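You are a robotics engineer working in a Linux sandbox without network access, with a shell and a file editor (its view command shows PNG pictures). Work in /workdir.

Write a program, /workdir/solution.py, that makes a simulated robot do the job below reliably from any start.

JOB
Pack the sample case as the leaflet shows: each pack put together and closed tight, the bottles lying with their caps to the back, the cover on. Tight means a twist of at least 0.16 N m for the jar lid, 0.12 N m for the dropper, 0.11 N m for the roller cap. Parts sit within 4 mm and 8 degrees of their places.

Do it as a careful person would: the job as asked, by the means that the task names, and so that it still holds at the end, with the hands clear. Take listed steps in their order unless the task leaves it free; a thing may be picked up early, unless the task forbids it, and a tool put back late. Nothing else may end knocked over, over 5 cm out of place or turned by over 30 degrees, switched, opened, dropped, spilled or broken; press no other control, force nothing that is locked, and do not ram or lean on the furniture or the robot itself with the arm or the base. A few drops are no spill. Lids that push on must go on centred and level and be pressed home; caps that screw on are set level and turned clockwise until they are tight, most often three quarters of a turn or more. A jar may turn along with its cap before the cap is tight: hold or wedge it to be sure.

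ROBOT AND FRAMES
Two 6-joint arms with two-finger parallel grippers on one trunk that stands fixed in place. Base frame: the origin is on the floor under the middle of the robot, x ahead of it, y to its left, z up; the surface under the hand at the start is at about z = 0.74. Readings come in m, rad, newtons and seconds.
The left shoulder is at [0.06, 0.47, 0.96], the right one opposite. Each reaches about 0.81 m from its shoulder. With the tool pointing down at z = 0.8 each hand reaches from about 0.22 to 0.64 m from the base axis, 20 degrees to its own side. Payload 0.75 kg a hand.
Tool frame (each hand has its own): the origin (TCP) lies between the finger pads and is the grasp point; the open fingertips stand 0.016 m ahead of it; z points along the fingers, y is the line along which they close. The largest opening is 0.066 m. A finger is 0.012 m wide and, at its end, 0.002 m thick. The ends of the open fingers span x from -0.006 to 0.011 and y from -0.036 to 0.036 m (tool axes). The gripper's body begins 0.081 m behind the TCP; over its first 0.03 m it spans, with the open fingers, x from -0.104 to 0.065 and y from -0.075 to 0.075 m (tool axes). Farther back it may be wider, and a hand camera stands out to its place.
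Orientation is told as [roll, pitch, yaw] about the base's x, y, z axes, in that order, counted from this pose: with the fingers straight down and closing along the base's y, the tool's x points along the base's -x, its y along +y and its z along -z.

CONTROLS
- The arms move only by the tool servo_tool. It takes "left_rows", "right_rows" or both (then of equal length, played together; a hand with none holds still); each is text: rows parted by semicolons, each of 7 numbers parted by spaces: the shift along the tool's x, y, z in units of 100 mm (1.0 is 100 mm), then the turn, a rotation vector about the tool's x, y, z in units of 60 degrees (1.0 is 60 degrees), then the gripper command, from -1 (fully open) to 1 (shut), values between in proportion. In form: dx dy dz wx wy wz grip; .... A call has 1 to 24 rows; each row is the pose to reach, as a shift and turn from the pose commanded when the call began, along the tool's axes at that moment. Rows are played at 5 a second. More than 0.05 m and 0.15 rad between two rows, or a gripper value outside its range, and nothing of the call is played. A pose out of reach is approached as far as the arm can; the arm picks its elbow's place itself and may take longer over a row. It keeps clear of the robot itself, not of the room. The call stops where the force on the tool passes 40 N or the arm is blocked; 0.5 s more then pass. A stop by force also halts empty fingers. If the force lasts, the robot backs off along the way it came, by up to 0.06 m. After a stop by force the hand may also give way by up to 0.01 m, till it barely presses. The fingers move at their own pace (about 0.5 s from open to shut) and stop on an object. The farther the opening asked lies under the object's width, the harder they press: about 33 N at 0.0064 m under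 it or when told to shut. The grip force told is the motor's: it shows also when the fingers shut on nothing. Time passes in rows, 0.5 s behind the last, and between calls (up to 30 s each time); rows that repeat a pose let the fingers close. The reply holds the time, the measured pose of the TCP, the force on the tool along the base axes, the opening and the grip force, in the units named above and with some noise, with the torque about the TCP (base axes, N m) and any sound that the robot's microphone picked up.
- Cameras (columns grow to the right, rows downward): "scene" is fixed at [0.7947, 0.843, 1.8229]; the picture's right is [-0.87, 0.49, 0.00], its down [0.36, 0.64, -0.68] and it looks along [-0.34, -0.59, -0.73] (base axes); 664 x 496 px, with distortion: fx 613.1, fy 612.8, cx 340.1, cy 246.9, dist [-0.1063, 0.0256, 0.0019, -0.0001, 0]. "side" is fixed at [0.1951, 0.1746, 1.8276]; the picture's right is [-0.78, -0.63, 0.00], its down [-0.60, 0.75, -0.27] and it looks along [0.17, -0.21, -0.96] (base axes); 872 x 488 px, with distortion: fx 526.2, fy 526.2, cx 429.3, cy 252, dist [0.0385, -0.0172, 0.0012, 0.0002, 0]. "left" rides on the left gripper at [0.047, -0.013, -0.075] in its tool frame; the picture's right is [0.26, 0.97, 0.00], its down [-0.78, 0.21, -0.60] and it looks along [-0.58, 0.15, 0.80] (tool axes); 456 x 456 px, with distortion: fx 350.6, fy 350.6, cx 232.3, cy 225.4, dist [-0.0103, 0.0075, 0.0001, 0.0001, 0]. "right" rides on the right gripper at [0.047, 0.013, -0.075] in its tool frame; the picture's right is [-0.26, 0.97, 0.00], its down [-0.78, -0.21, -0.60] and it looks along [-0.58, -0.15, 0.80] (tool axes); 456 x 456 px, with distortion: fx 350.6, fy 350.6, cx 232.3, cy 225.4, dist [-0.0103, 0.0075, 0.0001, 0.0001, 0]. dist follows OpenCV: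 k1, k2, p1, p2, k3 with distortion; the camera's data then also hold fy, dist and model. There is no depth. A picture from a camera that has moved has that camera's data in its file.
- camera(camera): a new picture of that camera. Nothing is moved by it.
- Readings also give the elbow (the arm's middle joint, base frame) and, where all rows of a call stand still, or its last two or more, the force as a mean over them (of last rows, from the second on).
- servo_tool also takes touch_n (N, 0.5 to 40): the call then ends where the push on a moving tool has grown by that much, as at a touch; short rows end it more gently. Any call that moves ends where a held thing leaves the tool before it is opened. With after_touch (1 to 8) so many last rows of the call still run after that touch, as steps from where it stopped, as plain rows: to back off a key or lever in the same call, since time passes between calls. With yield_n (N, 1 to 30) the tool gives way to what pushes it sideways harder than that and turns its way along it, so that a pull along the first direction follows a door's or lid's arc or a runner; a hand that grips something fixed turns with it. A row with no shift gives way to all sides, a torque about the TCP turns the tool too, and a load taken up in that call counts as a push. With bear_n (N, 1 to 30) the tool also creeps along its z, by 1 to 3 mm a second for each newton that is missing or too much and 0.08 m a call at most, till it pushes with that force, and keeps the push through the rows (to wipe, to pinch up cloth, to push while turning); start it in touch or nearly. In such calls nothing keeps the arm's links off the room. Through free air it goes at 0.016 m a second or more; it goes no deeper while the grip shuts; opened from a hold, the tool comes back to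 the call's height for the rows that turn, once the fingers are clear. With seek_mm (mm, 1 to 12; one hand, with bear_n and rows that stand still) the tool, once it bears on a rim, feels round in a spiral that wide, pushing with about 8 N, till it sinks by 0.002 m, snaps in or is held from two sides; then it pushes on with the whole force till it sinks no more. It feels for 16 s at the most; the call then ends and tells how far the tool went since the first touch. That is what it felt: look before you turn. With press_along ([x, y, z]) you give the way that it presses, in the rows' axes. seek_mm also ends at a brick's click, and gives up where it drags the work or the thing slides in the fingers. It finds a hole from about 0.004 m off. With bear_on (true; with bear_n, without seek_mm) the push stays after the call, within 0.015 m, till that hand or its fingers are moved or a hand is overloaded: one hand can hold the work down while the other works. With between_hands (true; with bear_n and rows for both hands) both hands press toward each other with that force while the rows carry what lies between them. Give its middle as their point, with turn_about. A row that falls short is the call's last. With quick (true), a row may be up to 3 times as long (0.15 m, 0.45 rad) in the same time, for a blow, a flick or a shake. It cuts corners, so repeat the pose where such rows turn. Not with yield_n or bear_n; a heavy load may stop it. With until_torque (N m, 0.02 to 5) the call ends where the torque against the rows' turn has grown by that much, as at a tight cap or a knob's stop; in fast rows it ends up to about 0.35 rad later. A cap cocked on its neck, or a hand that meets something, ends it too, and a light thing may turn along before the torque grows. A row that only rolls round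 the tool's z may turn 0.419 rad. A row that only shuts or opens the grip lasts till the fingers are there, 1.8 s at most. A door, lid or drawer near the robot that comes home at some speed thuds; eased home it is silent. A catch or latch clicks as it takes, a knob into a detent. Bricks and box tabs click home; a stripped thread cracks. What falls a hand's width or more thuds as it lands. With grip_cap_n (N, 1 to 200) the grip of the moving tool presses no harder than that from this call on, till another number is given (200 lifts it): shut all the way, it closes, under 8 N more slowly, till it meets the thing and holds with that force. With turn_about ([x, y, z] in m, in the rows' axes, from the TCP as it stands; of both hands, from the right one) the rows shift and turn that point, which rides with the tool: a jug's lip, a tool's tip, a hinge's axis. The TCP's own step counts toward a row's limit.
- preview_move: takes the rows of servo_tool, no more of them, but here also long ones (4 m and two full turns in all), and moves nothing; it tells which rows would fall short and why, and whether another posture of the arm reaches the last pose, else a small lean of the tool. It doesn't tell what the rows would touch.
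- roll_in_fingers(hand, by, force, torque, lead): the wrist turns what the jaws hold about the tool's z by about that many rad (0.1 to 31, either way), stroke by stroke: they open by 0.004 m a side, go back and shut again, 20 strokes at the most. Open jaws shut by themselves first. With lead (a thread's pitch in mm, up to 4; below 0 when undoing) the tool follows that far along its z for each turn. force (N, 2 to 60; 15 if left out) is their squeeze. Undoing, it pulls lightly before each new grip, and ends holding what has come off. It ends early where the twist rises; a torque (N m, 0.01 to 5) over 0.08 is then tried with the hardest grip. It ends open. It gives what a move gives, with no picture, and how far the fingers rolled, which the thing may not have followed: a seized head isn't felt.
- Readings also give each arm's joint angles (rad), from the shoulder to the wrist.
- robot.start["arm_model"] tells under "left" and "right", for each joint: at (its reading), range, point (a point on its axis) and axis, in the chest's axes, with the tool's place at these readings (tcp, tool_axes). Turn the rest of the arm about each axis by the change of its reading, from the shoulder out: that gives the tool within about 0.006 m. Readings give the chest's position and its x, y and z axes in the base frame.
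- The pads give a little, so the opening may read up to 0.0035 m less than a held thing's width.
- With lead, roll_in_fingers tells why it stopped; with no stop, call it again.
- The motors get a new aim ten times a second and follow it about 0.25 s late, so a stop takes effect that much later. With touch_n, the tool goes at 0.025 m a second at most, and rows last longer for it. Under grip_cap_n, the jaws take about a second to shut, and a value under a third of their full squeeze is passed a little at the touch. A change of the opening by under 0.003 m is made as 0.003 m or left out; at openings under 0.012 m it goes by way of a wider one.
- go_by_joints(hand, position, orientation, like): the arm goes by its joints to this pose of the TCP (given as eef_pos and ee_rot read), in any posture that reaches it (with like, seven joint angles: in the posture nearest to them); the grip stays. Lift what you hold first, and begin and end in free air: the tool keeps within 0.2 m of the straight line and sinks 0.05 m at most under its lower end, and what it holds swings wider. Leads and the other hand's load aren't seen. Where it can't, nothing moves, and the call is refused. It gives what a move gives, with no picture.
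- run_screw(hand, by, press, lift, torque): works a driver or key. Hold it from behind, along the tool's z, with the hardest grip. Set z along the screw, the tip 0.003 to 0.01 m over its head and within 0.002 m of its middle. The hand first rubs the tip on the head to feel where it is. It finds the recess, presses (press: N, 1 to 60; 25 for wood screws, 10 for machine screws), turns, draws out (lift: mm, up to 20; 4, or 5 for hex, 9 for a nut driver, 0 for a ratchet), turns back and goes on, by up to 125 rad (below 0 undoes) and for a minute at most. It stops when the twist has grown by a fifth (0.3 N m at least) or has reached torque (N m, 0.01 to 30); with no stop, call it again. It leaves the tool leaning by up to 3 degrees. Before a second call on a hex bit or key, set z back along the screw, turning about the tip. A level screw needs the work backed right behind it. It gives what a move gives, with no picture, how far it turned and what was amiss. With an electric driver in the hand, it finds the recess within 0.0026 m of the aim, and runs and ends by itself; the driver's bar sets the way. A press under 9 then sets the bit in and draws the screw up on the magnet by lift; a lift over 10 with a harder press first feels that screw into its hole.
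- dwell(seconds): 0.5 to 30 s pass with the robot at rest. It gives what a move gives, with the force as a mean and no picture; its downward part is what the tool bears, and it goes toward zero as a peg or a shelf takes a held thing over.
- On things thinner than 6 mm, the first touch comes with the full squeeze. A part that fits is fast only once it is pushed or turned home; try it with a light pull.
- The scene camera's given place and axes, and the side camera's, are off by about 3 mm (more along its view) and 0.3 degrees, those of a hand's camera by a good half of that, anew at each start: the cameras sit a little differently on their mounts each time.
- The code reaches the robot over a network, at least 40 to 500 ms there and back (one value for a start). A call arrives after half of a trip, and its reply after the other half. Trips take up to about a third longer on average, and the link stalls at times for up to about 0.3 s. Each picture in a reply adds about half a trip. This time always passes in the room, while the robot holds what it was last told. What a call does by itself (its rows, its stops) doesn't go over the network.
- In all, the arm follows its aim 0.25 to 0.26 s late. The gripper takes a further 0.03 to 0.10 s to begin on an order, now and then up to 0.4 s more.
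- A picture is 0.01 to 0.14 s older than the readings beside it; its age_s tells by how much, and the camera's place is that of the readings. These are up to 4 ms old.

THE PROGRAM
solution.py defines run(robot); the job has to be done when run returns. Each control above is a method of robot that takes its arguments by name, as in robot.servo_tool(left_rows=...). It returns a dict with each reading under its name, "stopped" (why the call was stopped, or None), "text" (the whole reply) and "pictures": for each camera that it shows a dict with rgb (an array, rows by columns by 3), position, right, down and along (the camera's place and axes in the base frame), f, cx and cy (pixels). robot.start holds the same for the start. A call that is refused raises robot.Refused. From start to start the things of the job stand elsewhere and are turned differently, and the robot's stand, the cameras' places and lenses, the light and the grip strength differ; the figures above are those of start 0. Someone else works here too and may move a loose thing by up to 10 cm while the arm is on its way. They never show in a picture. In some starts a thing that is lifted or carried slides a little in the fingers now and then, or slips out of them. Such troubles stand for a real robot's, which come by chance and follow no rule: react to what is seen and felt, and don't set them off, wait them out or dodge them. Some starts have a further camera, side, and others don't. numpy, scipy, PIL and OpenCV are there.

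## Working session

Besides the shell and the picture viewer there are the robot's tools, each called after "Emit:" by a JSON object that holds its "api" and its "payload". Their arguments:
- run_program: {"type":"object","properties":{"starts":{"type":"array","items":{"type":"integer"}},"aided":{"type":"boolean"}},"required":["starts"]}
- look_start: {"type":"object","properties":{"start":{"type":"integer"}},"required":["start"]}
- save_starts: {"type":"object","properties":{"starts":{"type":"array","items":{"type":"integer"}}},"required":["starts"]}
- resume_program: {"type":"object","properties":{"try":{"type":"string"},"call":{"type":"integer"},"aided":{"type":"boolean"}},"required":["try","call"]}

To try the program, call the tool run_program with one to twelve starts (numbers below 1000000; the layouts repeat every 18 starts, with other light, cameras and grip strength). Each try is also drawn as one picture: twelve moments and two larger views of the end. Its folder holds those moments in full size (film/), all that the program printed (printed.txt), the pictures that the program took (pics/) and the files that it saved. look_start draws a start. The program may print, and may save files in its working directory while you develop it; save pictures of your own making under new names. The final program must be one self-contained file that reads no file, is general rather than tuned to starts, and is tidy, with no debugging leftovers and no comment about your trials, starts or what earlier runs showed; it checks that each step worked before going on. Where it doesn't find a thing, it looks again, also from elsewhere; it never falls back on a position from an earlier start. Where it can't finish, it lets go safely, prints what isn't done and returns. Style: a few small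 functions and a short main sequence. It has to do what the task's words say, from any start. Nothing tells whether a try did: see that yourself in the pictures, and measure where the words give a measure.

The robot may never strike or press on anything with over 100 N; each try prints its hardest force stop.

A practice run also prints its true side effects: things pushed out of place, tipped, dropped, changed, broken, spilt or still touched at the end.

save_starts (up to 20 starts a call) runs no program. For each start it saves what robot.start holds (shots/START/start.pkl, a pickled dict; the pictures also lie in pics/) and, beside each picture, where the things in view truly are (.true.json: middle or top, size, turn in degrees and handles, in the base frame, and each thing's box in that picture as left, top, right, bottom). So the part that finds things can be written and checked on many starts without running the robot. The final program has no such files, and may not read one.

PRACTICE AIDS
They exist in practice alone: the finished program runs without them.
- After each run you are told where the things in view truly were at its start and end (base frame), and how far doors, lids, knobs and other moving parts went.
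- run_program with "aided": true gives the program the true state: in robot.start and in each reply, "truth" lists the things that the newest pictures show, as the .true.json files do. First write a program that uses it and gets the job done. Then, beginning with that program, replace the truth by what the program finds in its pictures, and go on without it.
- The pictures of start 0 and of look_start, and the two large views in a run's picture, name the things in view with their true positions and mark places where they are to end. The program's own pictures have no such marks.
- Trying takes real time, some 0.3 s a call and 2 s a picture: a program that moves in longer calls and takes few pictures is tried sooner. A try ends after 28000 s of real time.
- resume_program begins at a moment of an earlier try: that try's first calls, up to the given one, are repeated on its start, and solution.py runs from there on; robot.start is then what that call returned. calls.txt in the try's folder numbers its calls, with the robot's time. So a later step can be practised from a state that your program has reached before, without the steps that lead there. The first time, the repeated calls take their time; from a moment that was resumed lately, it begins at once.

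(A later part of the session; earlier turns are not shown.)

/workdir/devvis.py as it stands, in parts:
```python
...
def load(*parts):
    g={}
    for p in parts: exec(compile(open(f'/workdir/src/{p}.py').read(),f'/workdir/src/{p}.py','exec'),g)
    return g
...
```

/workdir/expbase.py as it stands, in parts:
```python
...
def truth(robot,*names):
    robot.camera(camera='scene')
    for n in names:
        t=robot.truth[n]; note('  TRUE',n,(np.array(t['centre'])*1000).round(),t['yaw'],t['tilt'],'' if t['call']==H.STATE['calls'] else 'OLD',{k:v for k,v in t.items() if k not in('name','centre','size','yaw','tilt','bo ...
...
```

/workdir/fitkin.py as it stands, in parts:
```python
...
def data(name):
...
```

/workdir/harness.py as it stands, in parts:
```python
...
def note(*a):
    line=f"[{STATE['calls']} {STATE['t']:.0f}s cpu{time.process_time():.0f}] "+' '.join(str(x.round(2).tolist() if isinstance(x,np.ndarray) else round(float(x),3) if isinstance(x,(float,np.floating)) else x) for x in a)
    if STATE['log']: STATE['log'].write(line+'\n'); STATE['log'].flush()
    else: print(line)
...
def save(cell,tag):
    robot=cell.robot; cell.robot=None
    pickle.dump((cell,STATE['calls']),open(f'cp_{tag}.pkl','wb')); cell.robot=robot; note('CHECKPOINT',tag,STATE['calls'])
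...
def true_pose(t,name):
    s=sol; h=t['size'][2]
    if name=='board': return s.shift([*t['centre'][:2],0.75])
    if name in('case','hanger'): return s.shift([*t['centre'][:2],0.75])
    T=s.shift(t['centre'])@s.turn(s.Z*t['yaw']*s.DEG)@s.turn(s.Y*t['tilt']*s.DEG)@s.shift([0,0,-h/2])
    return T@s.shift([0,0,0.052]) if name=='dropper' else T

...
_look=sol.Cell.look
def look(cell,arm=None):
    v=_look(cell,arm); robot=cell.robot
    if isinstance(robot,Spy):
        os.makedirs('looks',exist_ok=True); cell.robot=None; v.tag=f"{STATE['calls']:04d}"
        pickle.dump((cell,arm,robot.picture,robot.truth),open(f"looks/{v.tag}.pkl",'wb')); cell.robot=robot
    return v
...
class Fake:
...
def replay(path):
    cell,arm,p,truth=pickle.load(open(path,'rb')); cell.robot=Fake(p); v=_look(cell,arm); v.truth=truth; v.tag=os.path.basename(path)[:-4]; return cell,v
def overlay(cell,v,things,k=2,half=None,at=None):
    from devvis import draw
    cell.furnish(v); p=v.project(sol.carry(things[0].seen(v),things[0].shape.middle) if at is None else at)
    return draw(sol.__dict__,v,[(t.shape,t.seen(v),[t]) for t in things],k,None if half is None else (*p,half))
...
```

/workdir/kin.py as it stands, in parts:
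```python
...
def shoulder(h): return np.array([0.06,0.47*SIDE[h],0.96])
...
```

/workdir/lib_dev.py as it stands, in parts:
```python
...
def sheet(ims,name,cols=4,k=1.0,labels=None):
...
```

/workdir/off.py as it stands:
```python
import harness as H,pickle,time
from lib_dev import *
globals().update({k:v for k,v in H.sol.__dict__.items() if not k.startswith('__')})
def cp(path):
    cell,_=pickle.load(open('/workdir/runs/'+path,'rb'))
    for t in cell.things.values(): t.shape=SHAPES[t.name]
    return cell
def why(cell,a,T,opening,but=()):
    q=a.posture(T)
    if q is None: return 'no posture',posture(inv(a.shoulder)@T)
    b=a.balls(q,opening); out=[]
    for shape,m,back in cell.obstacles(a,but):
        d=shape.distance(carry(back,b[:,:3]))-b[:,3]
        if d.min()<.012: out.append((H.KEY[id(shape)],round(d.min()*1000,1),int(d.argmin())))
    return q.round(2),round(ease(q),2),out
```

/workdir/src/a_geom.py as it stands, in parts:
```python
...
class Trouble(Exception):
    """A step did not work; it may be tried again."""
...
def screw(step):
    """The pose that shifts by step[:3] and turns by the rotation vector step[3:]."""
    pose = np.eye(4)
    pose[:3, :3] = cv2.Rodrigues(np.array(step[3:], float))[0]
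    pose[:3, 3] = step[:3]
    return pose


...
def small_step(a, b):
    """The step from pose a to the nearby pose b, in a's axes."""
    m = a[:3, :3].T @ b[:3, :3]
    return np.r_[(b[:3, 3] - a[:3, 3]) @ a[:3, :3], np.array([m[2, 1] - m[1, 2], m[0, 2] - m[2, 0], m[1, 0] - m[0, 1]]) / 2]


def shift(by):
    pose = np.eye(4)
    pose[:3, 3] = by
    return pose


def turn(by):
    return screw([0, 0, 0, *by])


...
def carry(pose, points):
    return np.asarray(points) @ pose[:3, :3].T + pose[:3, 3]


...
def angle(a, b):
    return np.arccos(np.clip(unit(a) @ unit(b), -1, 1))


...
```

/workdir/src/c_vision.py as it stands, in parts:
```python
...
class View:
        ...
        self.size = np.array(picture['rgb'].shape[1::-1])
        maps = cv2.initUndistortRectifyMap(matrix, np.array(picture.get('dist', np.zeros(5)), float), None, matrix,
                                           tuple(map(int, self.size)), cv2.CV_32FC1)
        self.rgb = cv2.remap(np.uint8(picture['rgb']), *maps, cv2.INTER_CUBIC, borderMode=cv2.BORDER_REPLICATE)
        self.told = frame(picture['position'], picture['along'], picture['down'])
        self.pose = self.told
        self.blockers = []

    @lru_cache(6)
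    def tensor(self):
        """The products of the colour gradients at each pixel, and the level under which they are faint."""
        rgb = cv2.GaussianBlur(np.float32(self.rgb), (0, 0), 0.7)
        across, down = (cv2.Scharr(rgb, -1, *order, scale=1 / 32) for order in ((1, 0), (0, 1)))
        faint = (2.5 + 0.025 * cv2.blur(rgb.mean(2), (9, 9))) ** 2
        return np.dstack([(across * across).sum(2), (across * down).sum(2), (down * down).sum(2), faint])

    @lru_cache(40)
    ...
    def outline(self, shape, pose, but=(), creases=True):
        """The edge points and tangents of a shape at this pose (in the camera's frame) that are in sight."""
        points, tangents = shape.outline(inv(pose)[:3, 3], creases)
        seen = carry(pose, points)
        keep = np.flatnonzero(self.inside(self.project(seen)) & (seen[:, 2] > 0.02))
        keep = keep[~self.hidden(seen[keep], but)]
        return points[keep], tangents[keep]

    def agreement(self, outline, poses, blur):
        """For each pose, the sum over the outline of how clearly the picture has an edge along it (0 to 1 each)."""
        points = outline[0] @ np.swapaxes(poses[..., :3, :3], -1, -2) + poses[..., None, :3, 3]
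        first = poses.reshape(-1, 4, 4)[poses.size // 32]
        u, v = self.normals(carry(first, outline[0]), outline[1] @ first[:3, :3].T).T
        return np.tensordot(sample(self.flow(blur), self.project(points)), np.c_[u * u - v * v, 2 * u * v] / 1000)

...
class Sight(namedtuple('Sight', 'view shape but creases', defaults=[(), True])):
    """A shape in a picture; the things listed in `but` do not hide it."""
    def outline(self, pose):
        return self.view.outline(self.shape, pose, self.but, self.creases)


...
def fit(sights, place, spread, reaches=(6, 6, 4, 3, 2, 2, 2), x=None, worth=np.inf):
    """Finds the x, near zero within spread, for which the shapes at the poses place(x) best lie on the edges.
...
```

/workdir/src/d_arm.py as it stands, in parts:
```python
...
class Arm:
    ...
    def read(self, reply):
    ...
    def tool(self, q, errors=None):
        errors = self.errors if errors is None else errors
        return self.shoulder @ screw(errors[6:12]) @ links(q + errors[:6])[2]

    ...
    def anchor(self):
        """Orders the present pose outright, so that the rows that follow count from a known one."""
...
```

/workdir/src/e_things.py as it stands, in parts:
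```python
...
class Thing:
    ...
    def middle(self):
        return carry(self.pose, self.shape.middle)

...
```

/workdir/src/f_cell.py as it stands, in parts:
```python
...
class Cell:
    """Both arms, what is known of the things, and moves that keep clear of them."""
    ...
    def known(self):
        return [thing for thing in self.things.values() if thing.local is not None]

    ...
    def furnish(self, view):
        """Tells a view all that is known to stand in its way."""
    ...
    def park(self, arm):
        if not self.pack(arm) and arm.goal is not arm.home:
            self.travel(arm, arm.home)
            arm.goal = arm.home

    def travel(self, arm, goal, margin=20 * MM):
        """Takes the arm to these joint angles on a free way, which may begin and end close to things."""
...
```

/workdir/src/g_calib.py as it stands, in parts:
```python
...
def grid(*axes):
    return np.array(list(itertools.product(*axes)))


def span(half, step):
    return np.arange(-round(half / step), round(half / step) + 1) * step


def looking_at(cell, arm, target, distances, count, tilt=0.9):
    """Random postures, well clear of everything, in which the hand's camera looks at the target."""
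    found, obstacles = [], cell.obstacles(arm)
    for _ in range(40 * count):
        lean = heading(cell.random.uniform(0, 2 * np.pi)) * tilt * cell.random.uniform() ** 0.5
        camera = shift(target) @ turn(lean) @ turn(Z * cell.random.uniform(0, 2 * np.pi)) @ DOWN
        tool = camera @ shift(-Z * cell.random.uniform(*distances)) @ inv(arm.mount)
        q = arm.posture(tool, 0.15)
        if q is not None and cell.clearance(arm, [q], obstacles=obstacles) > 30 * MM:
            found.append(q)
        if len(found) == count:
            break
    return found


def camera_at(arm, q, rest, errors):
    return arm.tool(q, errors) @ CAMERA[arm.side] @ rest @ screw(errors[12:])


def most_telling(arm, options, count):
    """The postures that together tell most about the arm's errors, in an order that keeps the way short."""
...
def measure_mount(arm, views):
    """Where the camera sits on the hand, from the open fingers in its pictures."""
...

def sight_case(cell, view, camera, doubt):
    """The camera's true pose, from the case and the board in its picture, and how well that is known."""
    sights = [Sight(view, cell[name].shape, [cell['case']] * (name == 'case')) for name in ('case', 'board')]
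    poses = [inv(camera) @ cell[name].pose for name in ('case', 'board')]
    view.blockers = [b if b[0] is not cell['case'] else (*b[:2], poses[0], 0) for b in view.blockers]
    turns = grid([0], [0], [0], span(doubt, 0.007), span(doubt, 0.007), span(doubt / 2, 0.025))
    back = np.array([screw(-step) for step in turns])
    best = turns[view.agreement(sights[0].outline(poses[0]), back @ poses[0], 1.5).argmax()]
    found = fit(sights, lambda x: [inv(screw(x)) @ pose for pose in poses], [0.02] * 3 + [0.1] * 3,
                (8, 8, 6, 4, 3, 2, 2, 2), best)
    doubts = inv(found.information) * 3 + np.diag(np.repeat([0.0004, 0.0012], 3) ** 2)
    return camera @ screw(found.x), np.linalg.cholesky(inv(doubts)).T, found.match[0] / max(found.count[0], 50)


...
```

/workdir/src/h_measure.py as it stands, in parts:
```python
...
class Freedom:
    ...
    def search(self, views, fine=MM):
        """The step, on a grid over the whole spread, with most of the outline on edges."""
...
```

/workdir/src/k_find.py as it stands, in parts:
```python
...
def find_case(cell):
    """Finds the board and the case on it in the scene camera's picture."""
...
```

```bash
cd /workdir; python3 - <<'E'
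p='src/g_calib.py'; s=open(p).read()
s=s.replace("tool = camera @ shift(-Z * cell.random.uniform(*distances)) @ inv(arm.mount)","tool = camera @ shift(-Z * cell.random.uniform(*distances)) @ turn(-X * 10 * DEG) @ inv(arm.mount)")
old=s[s.index("def sight_case"):]
new='''def aim_at_case(cell, view, doubt):
    """Corrects a view's pose, which may be turned by doubt (rad), by the case in its picture."""
    case = cell['case']
    cell.furnish(view)
    sight, seen = Sight(view, case.shape, [case]), case.seen(view)
    turns = grid([0], [0], [0], span(doubt, 0.007), span(doubt, 0.007), span(doubt / 2, 0.025))
    best = turns[view.agreement(sight.outline(seen), np.array([screw(-step) for step in turns]) @ seen, 1.5).argmax()]
    found = fit([sight], lambda x: [inv(screw(x)) @ seen], [0.02] * 3 + [0.1] * 3, (8, 8, 6, 4, 3, 2), best)
    view.pose = view.pose @ screw(found.x)
    cell.furnish(view)
    return found.match[0] / max(found.count[0], 50) > 0.3


def aim_at_board(cell, views):
    """Corrects the views' poses and the board's place beside the case; gives the firmness of each view's pose."""
    case, board = cell['case'], cell['board']

    def place(x):
        return [inv(view.pose @ screw(step)) @ pose for view, step in zip(views, x[6:].reshape(-1, 6))
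                for pose in (case.pose, board.pose @ screw(x[:6]))]

    found = fit([Sight(view, thing.shape, [thing]) for view in views for thing in (case, board)], place,
                [0.004, 0.004, 0, 0, 0, 0.01] + ([0.02] * 3 + [0.1] * 3) * len(views), (8, 8, 6, 4, 3, 2, 2, 2))
    board.put(board.pose @ screw(found.x[:6]))
    for view, step in zip(views, found.x[6:].reshape(-1, 6)):
        view.pose = view.pose @ screw(step)
    return [firmness(found.information[k:k + 6, k:k + 6] / 3, 0.0004, 0.0012) for k in range(3, 6 * len(views), 6)]


def firmness(information, shifted, turned):
    """Weights for the misses of a pose that a fit knows this well, and that is further off by these amounts."""
    return np.linalg.cholesky(inv(inv(information) + np.diag(np.repeat([shifted, turned], 3) ** 2))).T


def calibrate(cell, arm):
    """Finds an arm's errors from pictures of the case, taken in very different postures; gives these pictures."""
    views = []
    for q in most_telling(arm, looking_at(cell, arm, cell['case'].pose[:3, 3], (0.24, 0.36), 90), 8):
        cell.travel(arm, q, 25 * MM)
        views.append(cell.look(arm))
    mount = measure_mount(arm, views)
    mount_weights = firmness(mount.information / 30, 0.0002, 0.0005)
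    errors = np.r_[arm.errors[:12], mount.x]
    for doubt in (0.14, 0.03):
        for view in views:
            view.pose = camera_at(arm, view.q, view.rest, errors)
        good = [view for view in views if aim_at_case(cell, view, doubt)]
        weights = aim_at_board(cell, good)

        def misses(x):
            return np.concatenate([x / ERROR_SPREAD, mount_weights @ (x[12:] - mount.x)] + [
                weight @ small_step(view.pose, camera_at(arm, view.q, view.rest, x)) for view, weight in zip(good, weights)])

        errors = least_squares(misses, errors, loss='cauchy', f_scale=2.0, x_scale=ERROR_SPREAD).x
    note('calibrated', arm.name, (errors * 1000).round(1), norm(misses(errors)[18:].reshape(-1, 6), axis=1).round(1), cell['board'].pose[:2, 3] * 1000)
    if (norm(misses(errors)[24:].reshape(-1, 6), axis=1) < 7).sum() < 5:
        raise Trouble(f'could not calibrate the {arm.name} arm')
    arm.errors = errors
    return views
'''
s=s.replace(old,new); open(p,'w').write(s)
p='src/c_vision.py'; s=open(p).read(); s=s.replace("@lru_cache(6)","@lru_cache(8)"); open(p,'w').write(s)
E
cat >> src/k_find.py <<'E'


def look_at(cell, target, distances, seen=()):
    """A picture of a spot by the nearer hand, from a new side if there are others of it."""
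    def merit(arm, q):
        eye = (arm.tool(q) @ arm.mount)[:3, 3]
        return min([0.7] + [angle(eye - target, view.pose[:3, 3] - target) for view in seen]) - 0.05 * norm(q - arm.goal)

    for arm in sorted(cell.arms, key=lambda arm: norm(arm.shoulder[:3, 3] - target)):
        if options := looking_at(cell, arm, target, distances, 10, 0.75):
            cell.travel(arm, max(options, key=lambda q: merit(arm, q)))
            return [cell.look(arm)]
    return []


def survey(cell):
    """Pictures of the whole board and the table round it."""
    spots = [(x * (-1) ** row, y, 0) for row, y in enumerate(np.linspace(-0.47, 0.47, 7)) for x in (-0.1, 0.12)]
    return [view for spot in carry(cell['board'].pose, spots) for view in look_at(cell, spot, (0.27, 0.33))]
E
cat > exp.py <<'E'
def go(robot):
    cell=Cell(robot); cell.room=[(UNKNOWN,np.eye(4))]
    for a in cell.arms: a.anchor()
    for a in cell.arms[::-1]: cell.park(a)
    T0={k:dict(v) for k,v in robot.truth.items()}
    v=find_case(cell); cell.room.append((UNKNOWN,np.eye(4)))
    for a in cell.arms: calibrate(cell,a)
    note('SURVEY'); survey(cell)
    for a in cell.arms: cell.park(a)
    cell.look(); H.save(cell,'survey')
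    d=cell['case'].pose@inv(H.true_pose(robot.truth['case'],'case')); cell.room.pop()
    for n in cell.things:
        t=robot.truth.get(n)
        if t and n not in('case','board'):
            t=dict(t,yaw=t['yaw']+90*(n=='perfume bottle' and t['tilt']<45)); cell[n].put(d@H.true_pose(t,n))
    note('CLOSE')
    for t in sorted(cell.known(),key=lambda t:t.middle[1]):
        if t.name in('case','board'): continue
        vs=[]
        for k in range(2): vs+=look_at(cell,t.middle,(.16,.21),vs)
        note('  of',t.name,[v.tag for v in vs])
    for n,t in robot.truth.items():
        if n in T0 and norm(np.subtract(t['centre'],T0[n]['centre']))>.003: note('MOVED',n,T0[n]['centre'],t['centre'])
E
```

```text
(no output)
```

Emit:
{"api": "run_program", "payload": {"starts": [18,19,20,21,22,23,24,25,26], "aided": true}}

```text
start 18: the program ran to its end; ended at 11 s after 6 calls; force stops 0; side effects: none; picture: runs/038_start18/film.png
truly, at the start (base frame, m): cream jar middle [0.368, 0.353, 0.766], turned -46.0 degrees; inner cup middle [0.39, 0.081, 0.764], turned 134.0 degrees; jar liner middle [0.412, 0.242, 0.754], turned -90.0 degrees; dropper bottle middle [0.37, -0.296, 0.788], turned -54.0 degrees; roller bottle middle [0.395, -0.395, 0.781], turned 110.0 degrees; perfume bottle middle [0.583, -0.396, 0.791], turned -65.0 degrees; powder compact middle [0.402, -0.164, 0.759], turned 66.0 degrees; case cover middle [0.557, 0.31, 0.787], turned -90.0 degrees; jar lid middle [0.407, 0.16, 0.758], turned -90.0 degrees; dropper middle [0.587, -0.18, 0.809], turned -90.0 degrees; roller insert middle [0.484, -0.187, 0.757], turned -180.0 degrees; roller cap middle [0.463, -0.253, 0.76], turned 151.0 degrees; perfume cap middle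 [0.582, -0.296, 0.763], turned 171.0 degrees; dropper hanger middle [0.587, -0.18, 0.782], turned -90.0 degrees; kitting board middle [0.502, 0.02, 0.745], turned -90.0 degrees; sample case middle [0.547, 0.02, 0.763], turned -90.0 degrees
truly, at the end (base frame, m): cream jar middle [0.368, 0.353, 0.766], turned -46.0 degrees; inner cup middle [0.39, 0.081, 0.764], turned 134.0 degrees; jar liner middle [0.412, 0.242, 0.754], turned -90.0 degrees; dropper bottle middle [0.37, -0.296, 0.788], turned -54.0 degrees; roller bottle middle [0.395, -0.395, 0.781], turned 110.0 degrees; perfume bottle middle [0.583, -0.396, 0.791], turned -65.0 degrees; powder compact middle [0.402, -0.164, 0.759], turned 66.0 degrees; case cover middle [0.557, 0.31, 0.787], turned -90.0 degrees; jar lid middle [0.407, 0.16, 0.758], turned -90.0 degrees; dropper middle [0.587, -0.18, 0.809], turned -90.0 degrees; roller insert middle [0.484, -0.187, 0.757], turned -180.0 degrees; roller cap middle [0.463, -0.253, 0.76], turned 151.0 degrees; perfume cap middle [0.582, -0.296, 0.763], turned 171.0 degrees

start 19: the program ran to its end; ended at 350 s after 198 calls; force stops 0; side effects: none; picture: runs/038_start19/film.png
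truly, at the start (base frame, m): cream jar middle [0.358, 0.328, 0.766], turned -90.0 degrees; inner cup middle [0.433, 0.33, 0.764], turned -121.0 degrees; jar liner middle [0.393, 0.237, 0.754], turned 29.0 degrees; dropper bottle middle [0.355, -0.383, 0.788], turned 110.0 degrees; roller bottle middle [0.377, -0.212, 0.781], turned 15.0 degrees; perfume bottle middle [0.521, -0.471, 0.752], turned 23.0 degrees; powder compact middle [0.413, 0.006, 0.759], turned 146.0 degrees; case cover middle [0.557, 0.31, 0.787], turned -90.0 degrees; jar lid middle [0.407, 0.16, 0.758], turned -90.0 degrees; dropper middle [0.587, -0.18, 0.809], turned -90.0 degrees; roller insert middle [0.531, -0.216, 0.757], turned 80.0 degrees; roller cap middle [0.402, -0.099, 0.76], turned 71.0 degrees; perfume cap middle [0.356, -0.32, 0.763], turned 159.0 degrees; dropper hanger middle [0.587, -0.18, 0.782], turned -90.0 degrees; kitting board middle [0.502, 0.02, 0.745], turned -90.0 degrees; sample case middle [0.547, 0.02, 0.763], turned -90.0 degrees
truly, at the end (base frame, m): cream jar middle [0.358, 0.328, 0.766], turned -90.0 degrees; inner cup middle [0.433, 0.33, 0.764], turned -121.0 degrees; jar liner middle [0.393, 0.237, 0.754], turned 29.0 degrees; dropper bottle middle [0.355, -0.383, 0.788], turned 110.0 degrees; roller bottle middle [0.377, -0.212, 0.781], turned 15.0 degrees; perfume bottle middle [0.521, -0.471, 0.752], turned 23.0 degrees; powder compact middle [0.413, 0.006, 0.759], turned 146.0 degrees; case cover middle [0.557, 0.31, 0.787], turned -90.0 degrees; jar lid middle [0.407, 0.16, 0.758], turned -90.0 degrees; dropper middle [0.587, -0.18, 0.809], turned -90.0 degrees; roller insert middle [0.531, -0.216, 0.757], turned 80.0 degrees; roller cap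 middle [0.402, -0.099, 0.76], turned 71.0 degrees; perfume cap middle [0.356, -0.32, 0.763], turned 159.0 degrees; kitting board middle [0.502, 0.02, 0.745], turned -90.0 degrees; sample case middle [0.547, 0.02, 0.763], turned -90.0 degrees

start 20: the program ran to its end; ended at 330 s after 205 calls; force stops 0; side effects: none; picture: runs/038_start20/film.png
truly, at the start (base frame, m): cream jar middle [0.343, 0.441, 0.766], turned 61.0 degrees; inner cup middle [0.306, 0.34, 0.764], turned 89.0 degrees; jar liner middle [0.314, 0.247, 0.754], turned -156.0 degrees; dropper bottle middle [0.31, 0.111, 0.788], turned -94.0 degrees; roller bottle middle [0.547, -0.301, 0.781], turned 158.0 degrees; perfume bottle middle [0.313, -0.29, 0.791], turned 10.0 degrees; powder compact middle [0.354, -0.376, 0.759], turned -154.0 degrees; case cover middle [0.507, 0.31, 0.787], turned -90.0 degrees; jar lid middle [0.345, 0.034, 0.758], turned 89.0 degrees; dropper middle [0.537, -0.18, 0.809], turned -90.0 degrees; roller insert middle [0.563, -0.349, 0.757], turned 24.0 degrees; roller cap middle [0.56, -0.262, 0.76], turned 128.0 degrees; perfume cap middle [0.442, -0.31, 0.763], turned 61.0 degrees; kitting board middle [0.452, 0.02, 0.745], turned -90.0 degrees; sample case middle [0.497, 0.02, 0.763], turned -90.0 degrees; dropper hanger middle [0.537, -0.18, 0.782], turned -90.0 degrees
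truly, at the end (base frame, m): cream jar middle [0.343, 0.441, 0.766], turned 61.0 degrees; inner cup middle [0.306, 0.34, 0.764], turned 89.0 degrees; jar liner middle [0.314, 0.247, 0.754], turned -156.0 degrees; dropper bottle middle [0.31, 0.111, 0.788], turned -94.0 degrees; roller bottle middle [0.547, -0.301, 0.781], turned 158.0 degrees; perfume bottle middle [0.313, -0.29, 0.791], turned 10.0 degrees; powder compact middle [0.354, -0.376, 0.759], turned -154.0 degrees; case cover middle [0.507, 0.31, 0.787], turned -90.0 degrees; jar lid middle [0.345, 0.034, 0.758], turned 89.0 degrees; dropper middle [0.537, -0.18, 0.809], turned -90.0 degrees; roller insert middle [0.563, -0.349, 0.757], turned 24.0 degrees; roller cap middle [0.56, -0.262, 0.76], turned 128.0 degrees; perfume cap middle [0.442, -0.31, 0.763], turned 61.0 degrees; kitting board middle [0.452, 0.02, 0.745], turned -90.0 degrees; sample case middle [0.497, 0.02, 0.763], turned -90.0 degrees; dropper hanger middle [0.537, -0.18, 0.782], turned -90.0 degrees

start 21: the program ran to its end; ended at 342 s after 201 calls; force stops 0; side effects: none; picture: runs/038_start21/film.png
truly, at the start (base frame, m): cream jar middle [0.373, 0.456, 0.766], turned 72.0 degrees; inner cup middle [0.316, 0.32, 0.764], turned -117.0 degrees; jar liner middle [0.362, 0.242, 0.754], turned -90.0 degrees; dropper bottle middle [0.396, -0.22, 0.788], turned -113.0 degrees; roller bottle middle [0.549, -0.358, 0.781], turned 69.0 degrees; perfume bottle middle [0.329, -0.065, 0.791], turned 6.0 degrees; powder compact middle [0.379, -0.341, 0.759], turned 10.0 degrees; case cover middle [0.56, 0.394, 0.787], turned 74.0 degrees; jar lid middle [0.342, 0.109, 0.758], turned -85.0 degrees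; dropper middle [0.537, -0.18, 0.809], turned -90.0 degrees; roller insert middle [0.358, 0.013, 0.757], turned -37.0 degrees; roller cap middle [0.335, -0.21, 0.76], turned -115.0 degrees; perfume cap middle [0.452, -0.385, 0.763], turned -23.0 degrees; kitting board middle [0.452, 0.02, 0.745], turned -90.0 degrees; sample case middle [0.497, 0.02, 0.763], turned -90.0 degrees; dropper hanger middle [0.537, -0.18, 0.782], turned -90.0 degrees
truly, at the end (base frame, m): cream jar middle [0.373, 0.456, 0.766], turned 72.0 degrees; inner cup middle [0.316, 0.32, 0.764], turned -117.0 degrees; jar liner middle [0.362, 0.242, 0.754], turned -90.0 degrees; dropper bottle middle [0.396, -0.22, 0.788], turned -113.0 degrees; roller bottle middle [0.549, -0.358, 0.781], turned 69.0 degrees; perfume bottle middle [0.329, -0.065, 0.791], turned 6.0 degrees; powder compact middle [0.379, -0.341, 0.759], turned 10.0 degrees; case cover middle [0.56, 0.394, 0.787], turned 74.0 degrees; jar lid middle [0.342, 0.109, 0.758], turned -85.0 degrees; dropper middle [0.537, -0.18, 0.809], turned -90.0 degrees; roller insert middle [0.358, 0.013, 0.757], turned -37.0 degrees; roller cap middle [0.335, -0.21, 0.76], turned -115.0 degrees; perfume cap middle [0.452, -0.385, 0.763], turned -23.0 degrees; kitting board middle [0.452, 0.02, 0.745], turned -90.0 degrees; sample case middle [0.497, 0.02, 0.763], turned -90.0 degrees; dropper hanger middle [0.537, -0.18, 0.782], turned -90.0 degrees

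start 22: the program ran to its end; ended at 374 s after 201 calls; force stops 0; side effects: none; picture: runs/038_start22/film.png
truly, at the start (base frame, m): cream jar middle [0.388, 0.393, 0.766], turned 148.0 degrees; inner cup middle [0.362, 0.12, 0.764], turned 73.0 degrees; jar liner middle [0.441, 0.465, 0.752], turned 93.0 degrees; dropper bottle middle [0.35, -0.093, 0.788], turned -27.0 degrees; roller bottle middle [0.509, -0.187, 0.781], turned 54.0 degrees; perfume bottle middle [0.369, -0.264, 0.791], turned 145.0 degrees; powder compact middle [0.49, -0.327, 0.759], turned 110.0 degrees; case cover middle [0.557, 0.31, 0.787], turned -90.0 degrees; jar lid middle [0.409, 0.009, 0.758], turned 23.0 degrees; dropper middle [0.587, -0.18, 0.809], turned -90.0 degrees; roller insert middle [0.549, -0.389, 0.757], turned -165.0 degrees; roller cap middle [0.362, -0.348, 0.76], turned 46.0 degrees; perfume cap middle [0.45, -0.225, 0.763], turned -45.0 degrees; kitting board middle [0.502, 0.02, 0.745], turned -90.0 degrees; sample case middle [0.547, 0.02, 0.763], turned -90.0 degrees; dropper hanger middle [0.587, -0.18, 0.782], turned -90.0 degrees
truly, at the end (base frame, m): cream jar middle [0.388, 0.393, 0.766], turned 148.0 degrees; inner cup middle [0.362, 0.12, 0.764], turned 73.0 degrees; jar liner middle [0.441, 0.465, 0.752], turned 93.0 degrees; dropper bottle middle [0.35, -0.093, 0.788], turned -27.0 degrees; roller bottle middle [0.509, -0.187, 0.781], turned 54.0 degrees; perfume bottle middle [0.369, -0.264, 0.791], turned 145.0 degrees; powder compact middle [0.49, -0.327, 0.759], turned 110.0 degrees; case cover middle [0.557, 0.31, 0.787], turned -90.0 degrees; jar lid middle [0.409, 0.009, 0.758], turned 23.0 degrees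; dropper middle [0.587, -0.18, 0.809], turned -90.0 degrees; roller insert middle [0.549, -0.389, 0.757], turned -165.0 degrees; roller cap middle [0.362, -0.348, 0.76], turned 46.0 degrees; perfume cap middle [0.45, -0.225, 0.763], turned -45.0 degrees

start 23: the program ran to its end; ended at 368 s after 201 calls; force stops 0; side effects: none; picture: runs/038_start23/film.png
truly, at the start (base frame, m): cream jar middle [0.368, 0.344, 0.766], turned -170.0 degrees; inner cup middle [0.428, 0.255, 0.764], turned -171.0 degrees; jar liner middle [0.367, 0.133, 0.754], turned 52.0 degrees; dropper bottle middle [0.386, -0.468, 0.788], turned -90.0 degrees; roller bottle middle [0.644, -0.332, 0.781], turned -39.0 degrees; perfume bottle middle [0.577, -0.344, 0.791], turned 136.0 degrees; powder compact middle [0.367, -0.3, 0.759], turned 37.0 degrees; case cover middle [0.557, 0.26, 0.787], turned -90.0 degrees; jar lid middle [0.413, 0.042, 0.758], turned 53.0 degrees; dropper middle [0.587, -0.23, 0.809], turned -90.0 degrees; roller insert middle [0.412, -0.147, 0.757], turned -70.0 degrees; roller cap middle [0.593, -0.427, 0.76], turned 80.0 degrees; perfume cap middle [0.378, -0.22, 0.763], turned -114.0 degrees; kitting board middle [0.502, -0.03, 0.745], turned -90.0 degrees; sample case middle [0.547, -0.03, 0.763], turned -90.0 degrees; dropper hanger middle [0.587, -0.23, 0.782], turned -90.0 degrees
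truly, at the end (base frame, m): cream jar middle [0.368, 0.344, 0.766], turned -170.0 degrees; inner cup middle [0.428, 0.255, 0.764], turned -171.0 degrees; jar liner middle [0.367, 0.133, 0.754], turned 52.0 degrees; dropper bottle middle [0.386, -0.468, 0.788], turned -90.0 degrees; roller bottle middle [0.644, -0.332, 0.781], turned -39.0 degrees; perfume bottle middle [0.577, -0.344, 0.791], turned 136.0 degrees; powder compact middle [0.367, -0.3, 0.759], turned 37.0 degrees; case cover middle [0.557, 0.26, 0.787], turned -90.0 degrees; jar lid middle [0.413, 0.042, 0.758], turned 53.0 degrees; dropper middle [0.587, -0.23, 0.809], turned -90.0 degrees; roller insert middle [0.412, -0.147, 0.757], turned -70.0 degrees; roller cap middle [0.593, -0.427, 0.76], turned 80.0 degrees; perfume cap middle [0.378, -0.22, 0.763], turned -114.0 degrees; kitting board middle [0.502, -0.03, 0.745], turned -90.0 degrees; sample case middle [0.547, -0.03, 0.763], turned -90.0 degrees

start 24: the program ran to its end; ended at 349 s after 201 calls; force stops 0; side effects: none; picture: runs/038_start24/film.png
truly, at the start (base frame, m): cream jar middle [0.379, 0.449, 0.766], turned 50.0 degrees; inner cup middle [0.409, 0.349, 0.764], turned 12.0 degrees; jar liner middle [0.366, 0.238, 0.754], turned -62.0 degrees; dropper bottle middle [0.474, -0.387, 0.788], turned 159.0 degrees; roller bottle middle [0.579, -0.236, 0.781], turned -135.0 degrees; perfume bottle middle [0.516, -0.331, 0.791], turned -42.0 degrees; powder compact middle [0.386, 0.115, 0.759], turned 152.0 degrees; case cover middle [0.557, 0.31, 0.787], turned -90.0 degrees; jar lid middle [0.417, 0.021, 0.758], turned 177.0 degrees; dropper middle [0.587, -0.18, 0.809], turned -90.0 degrees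; roller insert middle [0.354, -0.275, 0.757], turned -130.0 degrees; roller cap middle [0.391, -0.12, 0.76], turned -24.0 degrees; perfume cap middle [0.549, -0.408, 0.763], turned 95.0 degrees; dropper hanger middle [0.587, -0.18, 0.782], turned -90.0 degrees; kitting board middle [0.502, 0.02, 0.745], turned -90.0 degrees; sample case middle [0.547, 0.02, 0.763], turned -90.0 degrees
truly, at the end (base frame, m): cream jar middle [0.379, 0.449, 0.766], turned 50.0 degrees; inner cup middle [0.409, 0.349, 0.764], turned 12.0 degrees; jar liner middle [0.366, 0.238, 0.754], turned -62.0 degrees; dropper bottle middle [0.474, -0.387, 0.788], turned 159.0 degrees; roller bottle middle [0.579, -0.236, 0.781], turned -135.0 degrees; perfume bottle middle [0.516, -0.331, 0.791], turned -42.0 degrees; powder compact middle [0.386, 0.115, 0.759], turned 152.0 degrees; case cover middle [0.55, 0.281, 0.787], turned -90.0 degrees; jar lid middle [0.417, 0.021, 0.758], turned 177.0 degrees; dropper middle [0.587, -0.18, 0.809], turned -90.0 degrees; roller insert middle [0.354, -0.275, 0.757], turned -130.0 degrees; roller cap middle [0.391, -0.12, 0.76], turned -24.0 degrees; perfume cap middle [0.549, -0.408, 0.763], turned 95.0 degrees

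start 25: the program ran to its end; ended at 389 s after 205 calls; force stops 0; side effects: none; picture: runs/038_start25/film.png
truly, at the start (base frame, m): cream jar middle [0.363, 0.4, 0.766], turned 170.0 degrees; inner cup middle [0.37, 0.288, 0.764], turned -104.0 degrees; jar liner middle [0.319, 0.042, 0.754], turned -170.0 degrees; dropper bottle middle [0.343, -0.531, 0.756], turned -177.0 degrees; roller bottle middle [0.519, -0.382, 0.781], turned -131.0 degrees; perfume bottle middle [0.5, -0.451, 0.791], turned 108.0 degrees; powder compact middle [0.396, -0.352, 0.759], turned 47.0 degrees; case cover middle [0.507, 0.26, 0.787], turned -90.0 degrees; jar lid middle [0.363, -0.108, 0.758], turned -10.0 degrees; dropper middle [0.537, -0.23, 0.809], turned -90.0 degrees; roller insert middle [0.429, -0.199, 0.757], turned -128.0 degrees; roller cap middle [0.406, -0.428, 0.76], turned 96.0 degrees; perfume cap middle [0.462, -0.349, 0.763], turned -74.0 degrees; kitting board middle [0.452, -0.03, 0.745], turned -90.0 degrees; sample case middle [0.497, -0.03, 0.763], turned -90.0 degrees; dropper hanger middle [0.537, -0.23, 0.782], turned -90.0 degrees
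truly, at the end (base frame, m): cream jar middle [0.363, 0.4, 0.766], turned 170.0 degrees; inner cup middle [0.37, 0.288, 0.764], turned -104.0 degrees; jar liner middle [0.319, 0.042, 0.754], turned -170.0 degrees; dropper bottle middle [0.343, -0.531, 0.756], turned -177.0 degrees; roller bottle middle [0.519, -0.382, 0.781], turned -131.0 degrees; perfume bottle middle [0.5, -0.451, 0.791], turned 108.0 degrees; powder compact middle [0.396, -0.352, 0.759], turned 47.0 degrees; case cover middle [0.507, 0.26, 0.787], turned -90.0 degrees; jar lid middle [0.363, -0.108, 0.758], turned -10.0 degrees; dropper middle [0.537, -0.23, 0.809], turned -90.0 degrees; roller insert middle [0.429, -0.199, 0.757], turned -128.0 degrees; roller cap middle [0.406, -0.428, 0.76], turned 96.0 degrees; perfume cap middle [0.462, -0.349, 0.763], turned -74.0 degrees; dropper hanger middle [0.537, -0.23, 0.782], turned -90.0 degrees

start 26: the program ran to its end; ended at 345 s after 206 calls; force stops 0; side effects: none; picture: runs/038_start26/film.png
truly, at the start (base frame, m): cream jar middle [0.348, 0.396, 0.766], turned 55.0 degrees; inner cup middle [0.344, 0.299, 0.764], turned 87.0 degrees; jar liner middle [0.362, 0.192, 0.754], turned -90.0 degrees; dropper bottle middle [0.377, -0.347, 0.788], turned -91.0 degrees; roller bottle middle [0.421, -0.355, 0.781], turned -147.0 degrees; perfume bottle middle [0.56, -0.368, 0.791], turned -138.0 degrees; powder compact middle [0.361, -0.034, 0.759], turned -109.0 degrees; case cover middle [0.486, 0.295, 0.787], turned -87.0 degrees; jar lid middle [0.328, -0.117, 0.758], turned -40.0 degrees; dropper middle [0.537, -0.23, 0.809], turned -90.0 degrees; roller insert middle [0.379, -0.458, 0.757], turned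 92.0 degrees; roller cap middle [0.549, -0.428, 0.76], turned 54.0 degrees; perfume cap middle [0.331, -0.384, 0.763], turned 105.0 degrees; dropper hanger middle [0.537, -0.23, 0.782], turned -90.0 degrees; kitting board middle [0.452, -0.03, 0.745], turned -90.0 degrees; sample case middle [0.497, -0.03, 0.763], turned -90.0 degrees
truly, at the end (base frame, m): cream jar middle [0.348, 0.396, 0.766], turned 55.0 degrees; inner cup middle [0.344, 0.299, 0.764], turned 87.0 degrees; jar liner middle [0.362, 0.192, 0.754], turned -90.0 degrees; dropper bottle middle [0.377, -0.347, 0.788], turned -91.0 degrees; roller bottle middle [0.421, -0.355, 0.781], turned -147.0 degrees; perfume bottle middle [0.56, -0.368, 0.791], turned -138.0 degrees; powder compact middle [0.361, -0.034, 0.759], turned -109.0 degrees; case cover middle [0.486, 0.295, 0.787], turned -87.0 degrees; jar lid middle [0.328, -0.117, 0.758], turned -40.0 degrees; dropper middle [0.537, -0.23, 0.809], turned -90.0 degrees; roller insert middle [0.379, -0.458, 0.757], turned 92.0 degrees; roller cap middle [0.549, -0.428, 0.76], turned 54.0 degrees; perfume cap middle [0.331, -0.384, 0.763], turned 105.0 degrees; dropper hanger middle [0.537, -0.23, 0.782], turned -90.0 degrees
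```

```bash
cd /workdir; for d in runs/038*; do echo $d; grep -h "calibrated\|CRASH\|MOVED\|said\|REFUSED" $d/log.txt | cut -c1-260; tail -1 $d/log.txt; done
```

```text
runs/038_start18
[6 10s cpu2] CRASH Trouble found no case | find_case:34 < go:6 < run:5
[6 10s cpu2] CRASH Trouble found no case | find_case:34 < go:6 < run:5
runs/038_start19
[34 68s cpu9] calibrated left [2.2, -11.2, -3.1, -21.4, 23.0, -36.9, 2.6, 6.5, 1.3, -0.3, 13.5, 1.0, -2.0, -0.4, -3.4, -2.2, 2.5, -1.5] [0.7, 1.3, 0.5, 1.3, 10.7, 1.4, 1.5, 1.3, 0.5] [499.21, 25.38]
[61 126s cpu14] calibrated right [-23.5, 5.9, -1.4, 86.0, -18.7, -8.8, -8.4, 2.7, 1.9, 4.2, -3.6, -9.6, -0.4, -1.2, 2.1, 1.0, -1.6, -1.3] [2.2, 0.9, 1.7, 2.1, 1.7, 1.8, 1.3, 1.3, 1.0] [499.29, 25.19]
[198 350s cpu17]   of cup ['0195', '0198']
runs/038_start20
[37 65s cpu9] calibrated left [-21.0, 4.1, 2.0, 94.2, 59.5, -98.4, 17.8, -16.3, 3.9, 10.2, 0.9, -8.7, 1.0, 0.5, -1.0, -4.5, 0.3, 2.1] [0.8, 1.8, 1.8, 3.4, 1.5, 1.8, 3.3, 4.8, 5.2] [457.21, 7.51]
[62 107s cpu15] calibrated right [-3.7, -4.9, 0.2, 15.3, -7.2, -5.6, 3.5, -14.5, 0.1, -0.6, 3.1, -1.7, -1.3, -1.5, 0.1, 0.2, -1.1, -0.2] [0.7, 0.8, 0.7, 0.7, 1.5, 0.7, 0.7, 1.0, 0.9] [457.64, 6.76]
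[205 330s cpu18]   of jar ['0202', '0205']
runs/038_start21
[35 64s cpu8] calibrated left [8.6, 0.8, -8.1, -38.5, -36.8, 30.5, -9.1, 7.3, 2.1, 2.3, 1.6, 3.8, 0.0, 1.2, -2.9, -4.5, -2.7, -2.1] [3.0, 1.2, 1.5, 2.6, 0.8, 0.7, 0.9, 1.8, 1.8] [452.14, 25.16]
[63 122s cpu13] calibrated right [2.7, -0.4, -2.3, -12.8, -19.7, 8.7, -4.2, 6.3, 0.2, 2.3, 2.4, 1.2, 2.1, -1.1, -1.7, 0.4, -1.8, 1.2] [1.4, 1.3, 1.3, 1.1, 0.6, 1.1, 1.3, 1.4, 1.1] [452.28, 26.84]
[201 342s cpu16]   of jar ['0198', '0201']
runs/038_start22
[37 75s cpu8] calibrated left [9.3, 3.0, -3.9, -43.1, 5.7, 41.7, 0.2, -4.6, 2.4, -1.4, 0.2, 4.1, -1.2, -1.0, -0.3, 0.7, 0.1, -0.2] [0.6, 0.9, 0.8, 2.1, 1.0, 1.0, 1.8, 1.1, 1.4] [500.96, 15.08]
[63 128s cpu14] calibrated right [4.4, -1.3, 1.1, -6.9, -41.4, -0.7, -6.3, -9.5, 0.5, 1.6, 0.9, 1.9, 1.6, -0.2, -1.9, -0.7, -0.5, -1.4] [0.7, 2.2, 0.7, 1.1, 1.0, 0.8, 1.0, 1.0, 1.7] [500.78, 15.33]
[201 374s cpu16]   of liner ['0198', '0201']
runs/038_start23
[35 69s cpu8] calibrated left [4.8, 8.9, -10.0, 0.4, 36.0, 34.0, 7.7, -4.6, 1.4, -1.8, -0.3, 2.1, 2.1, 2.1, -1.4, -1.3, 2.1, -0.7] [1.4, 2.1, 0.9, 1.1, 0.8, 0.8, 1.2, 0.8, 0.9] [508.11, -32.27]
[62 127s cpu13] calibrated right [-3.5, 3.9, -7.2, 58.0, 20.4, 20.3, 13.8, -10.5, -0.0, 2.8, -0.5, -1.5, -0.1, -1.2, 0.9, -2.0, -0.1, -0.1] [2.4, 1.5, 1.3, 1.0, 1.7, 1.3, 1.6, 1.3, 1.7] [508.17, -32.15]
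[201 368s cpu16]   of jar ['0198', '0201']
runs/038_start24
[37 69s cpu8] calibrated left [-2.6, 11.2, -9.4, 17.8, -51.0, -52.7, -15.4, -10.6, 2.2, 2.4, -2.4, -1.1, -1.3, 1.2, 0.2, -1.7, 0.7, -1.4] [0.7, 1.0, 1.0, 1.7, 0.9, 1.4, 0.8, 3.7, 2.8] [498.95, 10.96]
[63 116s cpu14] calibrated right [-5.6, -1.6, 1.7, 36.2, 24.6, -17.1, 4.5, -13.8, 0.9, 2.5, 0.6, -2.5, 1.7, -0.5, 3.7, -1.6, -2.2, 0.9] [1.0, 1.4, 0.9, 0.7, 0.8, 0.7, 0.9, 0.8, 1.1] [498.91, 11.29]
[201 348s cpu16] MOVED cover [0.557, 0.31, 0.787] [0.55, 0.281, 0.787]
[201 348s cpu16] MOVED cover [0.557, 0.31, 0.787] [0.55, 0.281, 0.787]
runs/038_start25
[34 67s cpu8] calibrated left [5.2, 13.8, -8.3, -13.0, 63.8, 30.7, 12.8, -9.5, 2.1, -0.2, -5.5, 2.3, -0.1, -0.3, -4.4, 0.0, 0.0, 0.1] [0.9, 2.3, 1.4, 2.1, 1.7, 1.4, 2.1, 1.5, 1.8] [454.43, -41.5]
[61 130s cpu13] calibrated right [-1.8, 3.2, -0.1, 13.9, -54.4, -5.2, -6.0, -13.0, 0.4, 0.7, -3.9, -0.8, -1.6, -0.1, -0.3, -2.5, 2.8, 4.4] [1.2, 2.0, 1.4, 1.2, 2.4, 1.6, 1.1, 0.8, 0.9] [454.6, -40.47]
[205 388s cpu16]   of jar ['0201', '0205']
runs/038_start26
[32 55s cpu8] calibrated left [-0.4, 7.9, -1.5, 19.2, 8.5, -48.8, 4.5, -0.1, 2.1, 1.1, -4.3, -0.2, 1.4, -0.6, 0.2, -5.2, 1.3, -2.5] [1.3, 0.6, 1.3, 0.9, 1.4, 0.4, 1.5, 1.6, 3.7] [457.39, -28.0]
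[59 109s cpu13] calibrated right [15.5, -5.4, -0.3, -39.1, -33.2, 20.9, 2.6, 1.2, 0.3, -3.1, 4.5, 6.6, 0.6, 1.1, -1.9, -0.6, -1.4, -1.2] [1.4, 1.2, 1.1, 0.9, 1.4, 1.1, 1.4, 0.6, 0.5] [457.96, -27.23]
[206 345s cpu16]   of jar ['0203', '0206']
```

```bash
cd /workdir; cat runs/038_start18/log.txt | cut -c1-200; python3 - <<'E'
from off import *
cell,v=H.replay(sorted(glob.glob('runs/038_start18/looks/*'))[0])
try: find_case(cell)
except Trouble as e: print(e)
ims=[H.overlay(cell,v,[cell['board'],cell['case']],1)]
prev=None
for f in sorted(glob.glob('runs/038_start24/looks/*')):
    c,arm,p,tr=pickle.load(open(f,'rb'))
    if tr['cover']['centre']!=prev: print(f,tr['cover']['centre'],tr['cover']['call'],arm and arm.pose[:3,3].round(3))
    prev=tr['cover']['centre']
sheet(ims,'a',1,1.5)
E
grep " of " runs/038_start24/log.txt | tail -8
```

```text
[6 10s cpu2]   adjust ('board', [-0.7, -0.7, -0.0, 0.0, 0.0, 0.0], 0.52) [481]
[6 10s cpu2]   adjust ('case', [2.6, -0.3, 0.0, 0.0, 0.0, 0.0], 0.06) [381]
[6 10s cpu2] CRASH Trouble found no case | find_case:34 < go:6 < run:5
[0 0s cpu1]   adjust ('board', [-0.7, -0.7, -0.0, 0.0, 0.0, 0.0], 0.52) [481]
[0 0s cpu2]   adjust ('case', [2.6, -0.3, 0.0, 0.0, 0.0, 0.0], 0.06) [381]
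found no case
runs/038_start24/looks/0006.pkl [0.557, 0.31, 0.787] 6 None
runs/038_start24/looks/0185.pkl [0.55, 0.281, 0.787] 185 [0.524 0.326 0.875]
[155 262s cpu15]   of dropper ['0152', '0155']
[161 274s cpu16]   of roller cap ['0158', '0161']
[168 289s cpu16]   of lid ['0165', '0168']
[174 297s cpu16]   of compact ['0171', '0174']
[182 314s cpu16]   of liner ['0177', '0182']
[188 327s cpu16]   of cover ['0185', '0188']
[195 339s cpu16]   of cup ['0191', '0195']
[201 348s cpu16]   of jar ['0198', '0201']
```

View /workdir/view/a.png

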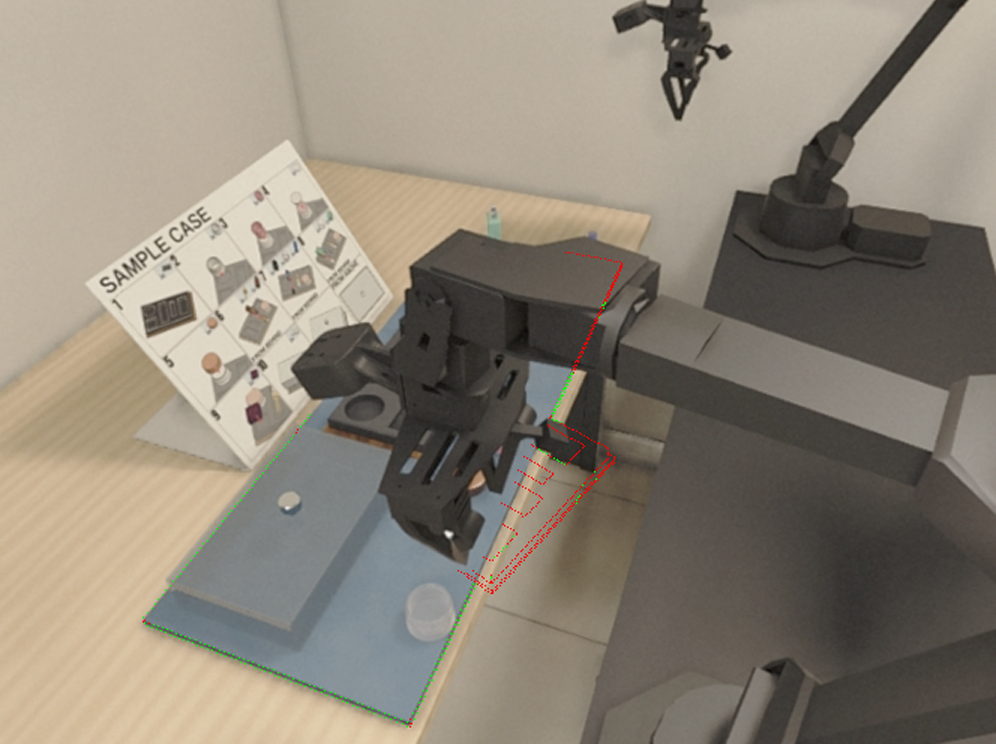

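```bash
cd /workdir
cat > data.py <<'E'
"""dev: survey datasets"""
from off import *
import re,io
def dataset(run):
    cell,_=pickle.load(open(f'/workdir/runs/{run}/cp_survey.pkl','rb'))
    log=open(f'/workdir/runs/{run}/log.txt').read(); close=int(re.search(r'\[(\d+) .*CLOSE',log)[1]); sv=int(re.search(r'\[(\d+) .*SURVEY',log)[1])
    of={m[1]:eval(m[2]) for m in re.finditer(r'of (.*) (\[.*\])',log)}
    def get(tag):
        c,arm,p,tr=pickle.load(open(f'/workdir/runs/{run}/looks/{tag}.pkl','rb'))
        for a,b in zip(cell.arms,c.arms): a.q,a.opening=b.q,b.opening
        cell.robot=H.Fake(p); v=H._look(cell,arm and (cell.left if arm.name=='left' else cell.right)); v.tag=tag; v.truth=tr; return v
    tags=[os.path.basename(f)[:-4] for f in sorted(glob.glob(f'/workdir/runs/{run}/looks/*'))]
    views=[get(t) for t in tags if int(t)<=close]; scene=views[-1]; views=[v for v in views if v.arm]
    tr=scene.truth; d=cell['case'].pose@inv(H.true_pose(tr['case'],'case')); true={}
    for n in cell.things:
        if n in tr and n not in('case','board'):
            t=dict(tr[n],yaw=tr[n]['yaw']+90*(n=='perfume bottle' and tr[n]['tilt']<45)); true[n]=d@H.true_pose(t,n)
    cell.room=cell.room[:2]
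    return cell,views,true,lambda name:[get(t) for t in of[name]],scene
import os
def runs(): return sorted(os.path.basename(os.path.dirname(f)) for f in glob.glob('/workdir/runs/*/cp_survey.pkl'))
E
python3 - <<'E'
from data import *
cell,views,true,close,scene=dataset('038_start22')
for n,p in true.items(): cell[n].put(p)
ts=[t for t in cell.known()]
sheet([H.overlay(cell,v,ts,1) for v in views[16:28]],'a',4,.95)
E
```

```text
(no output)
```

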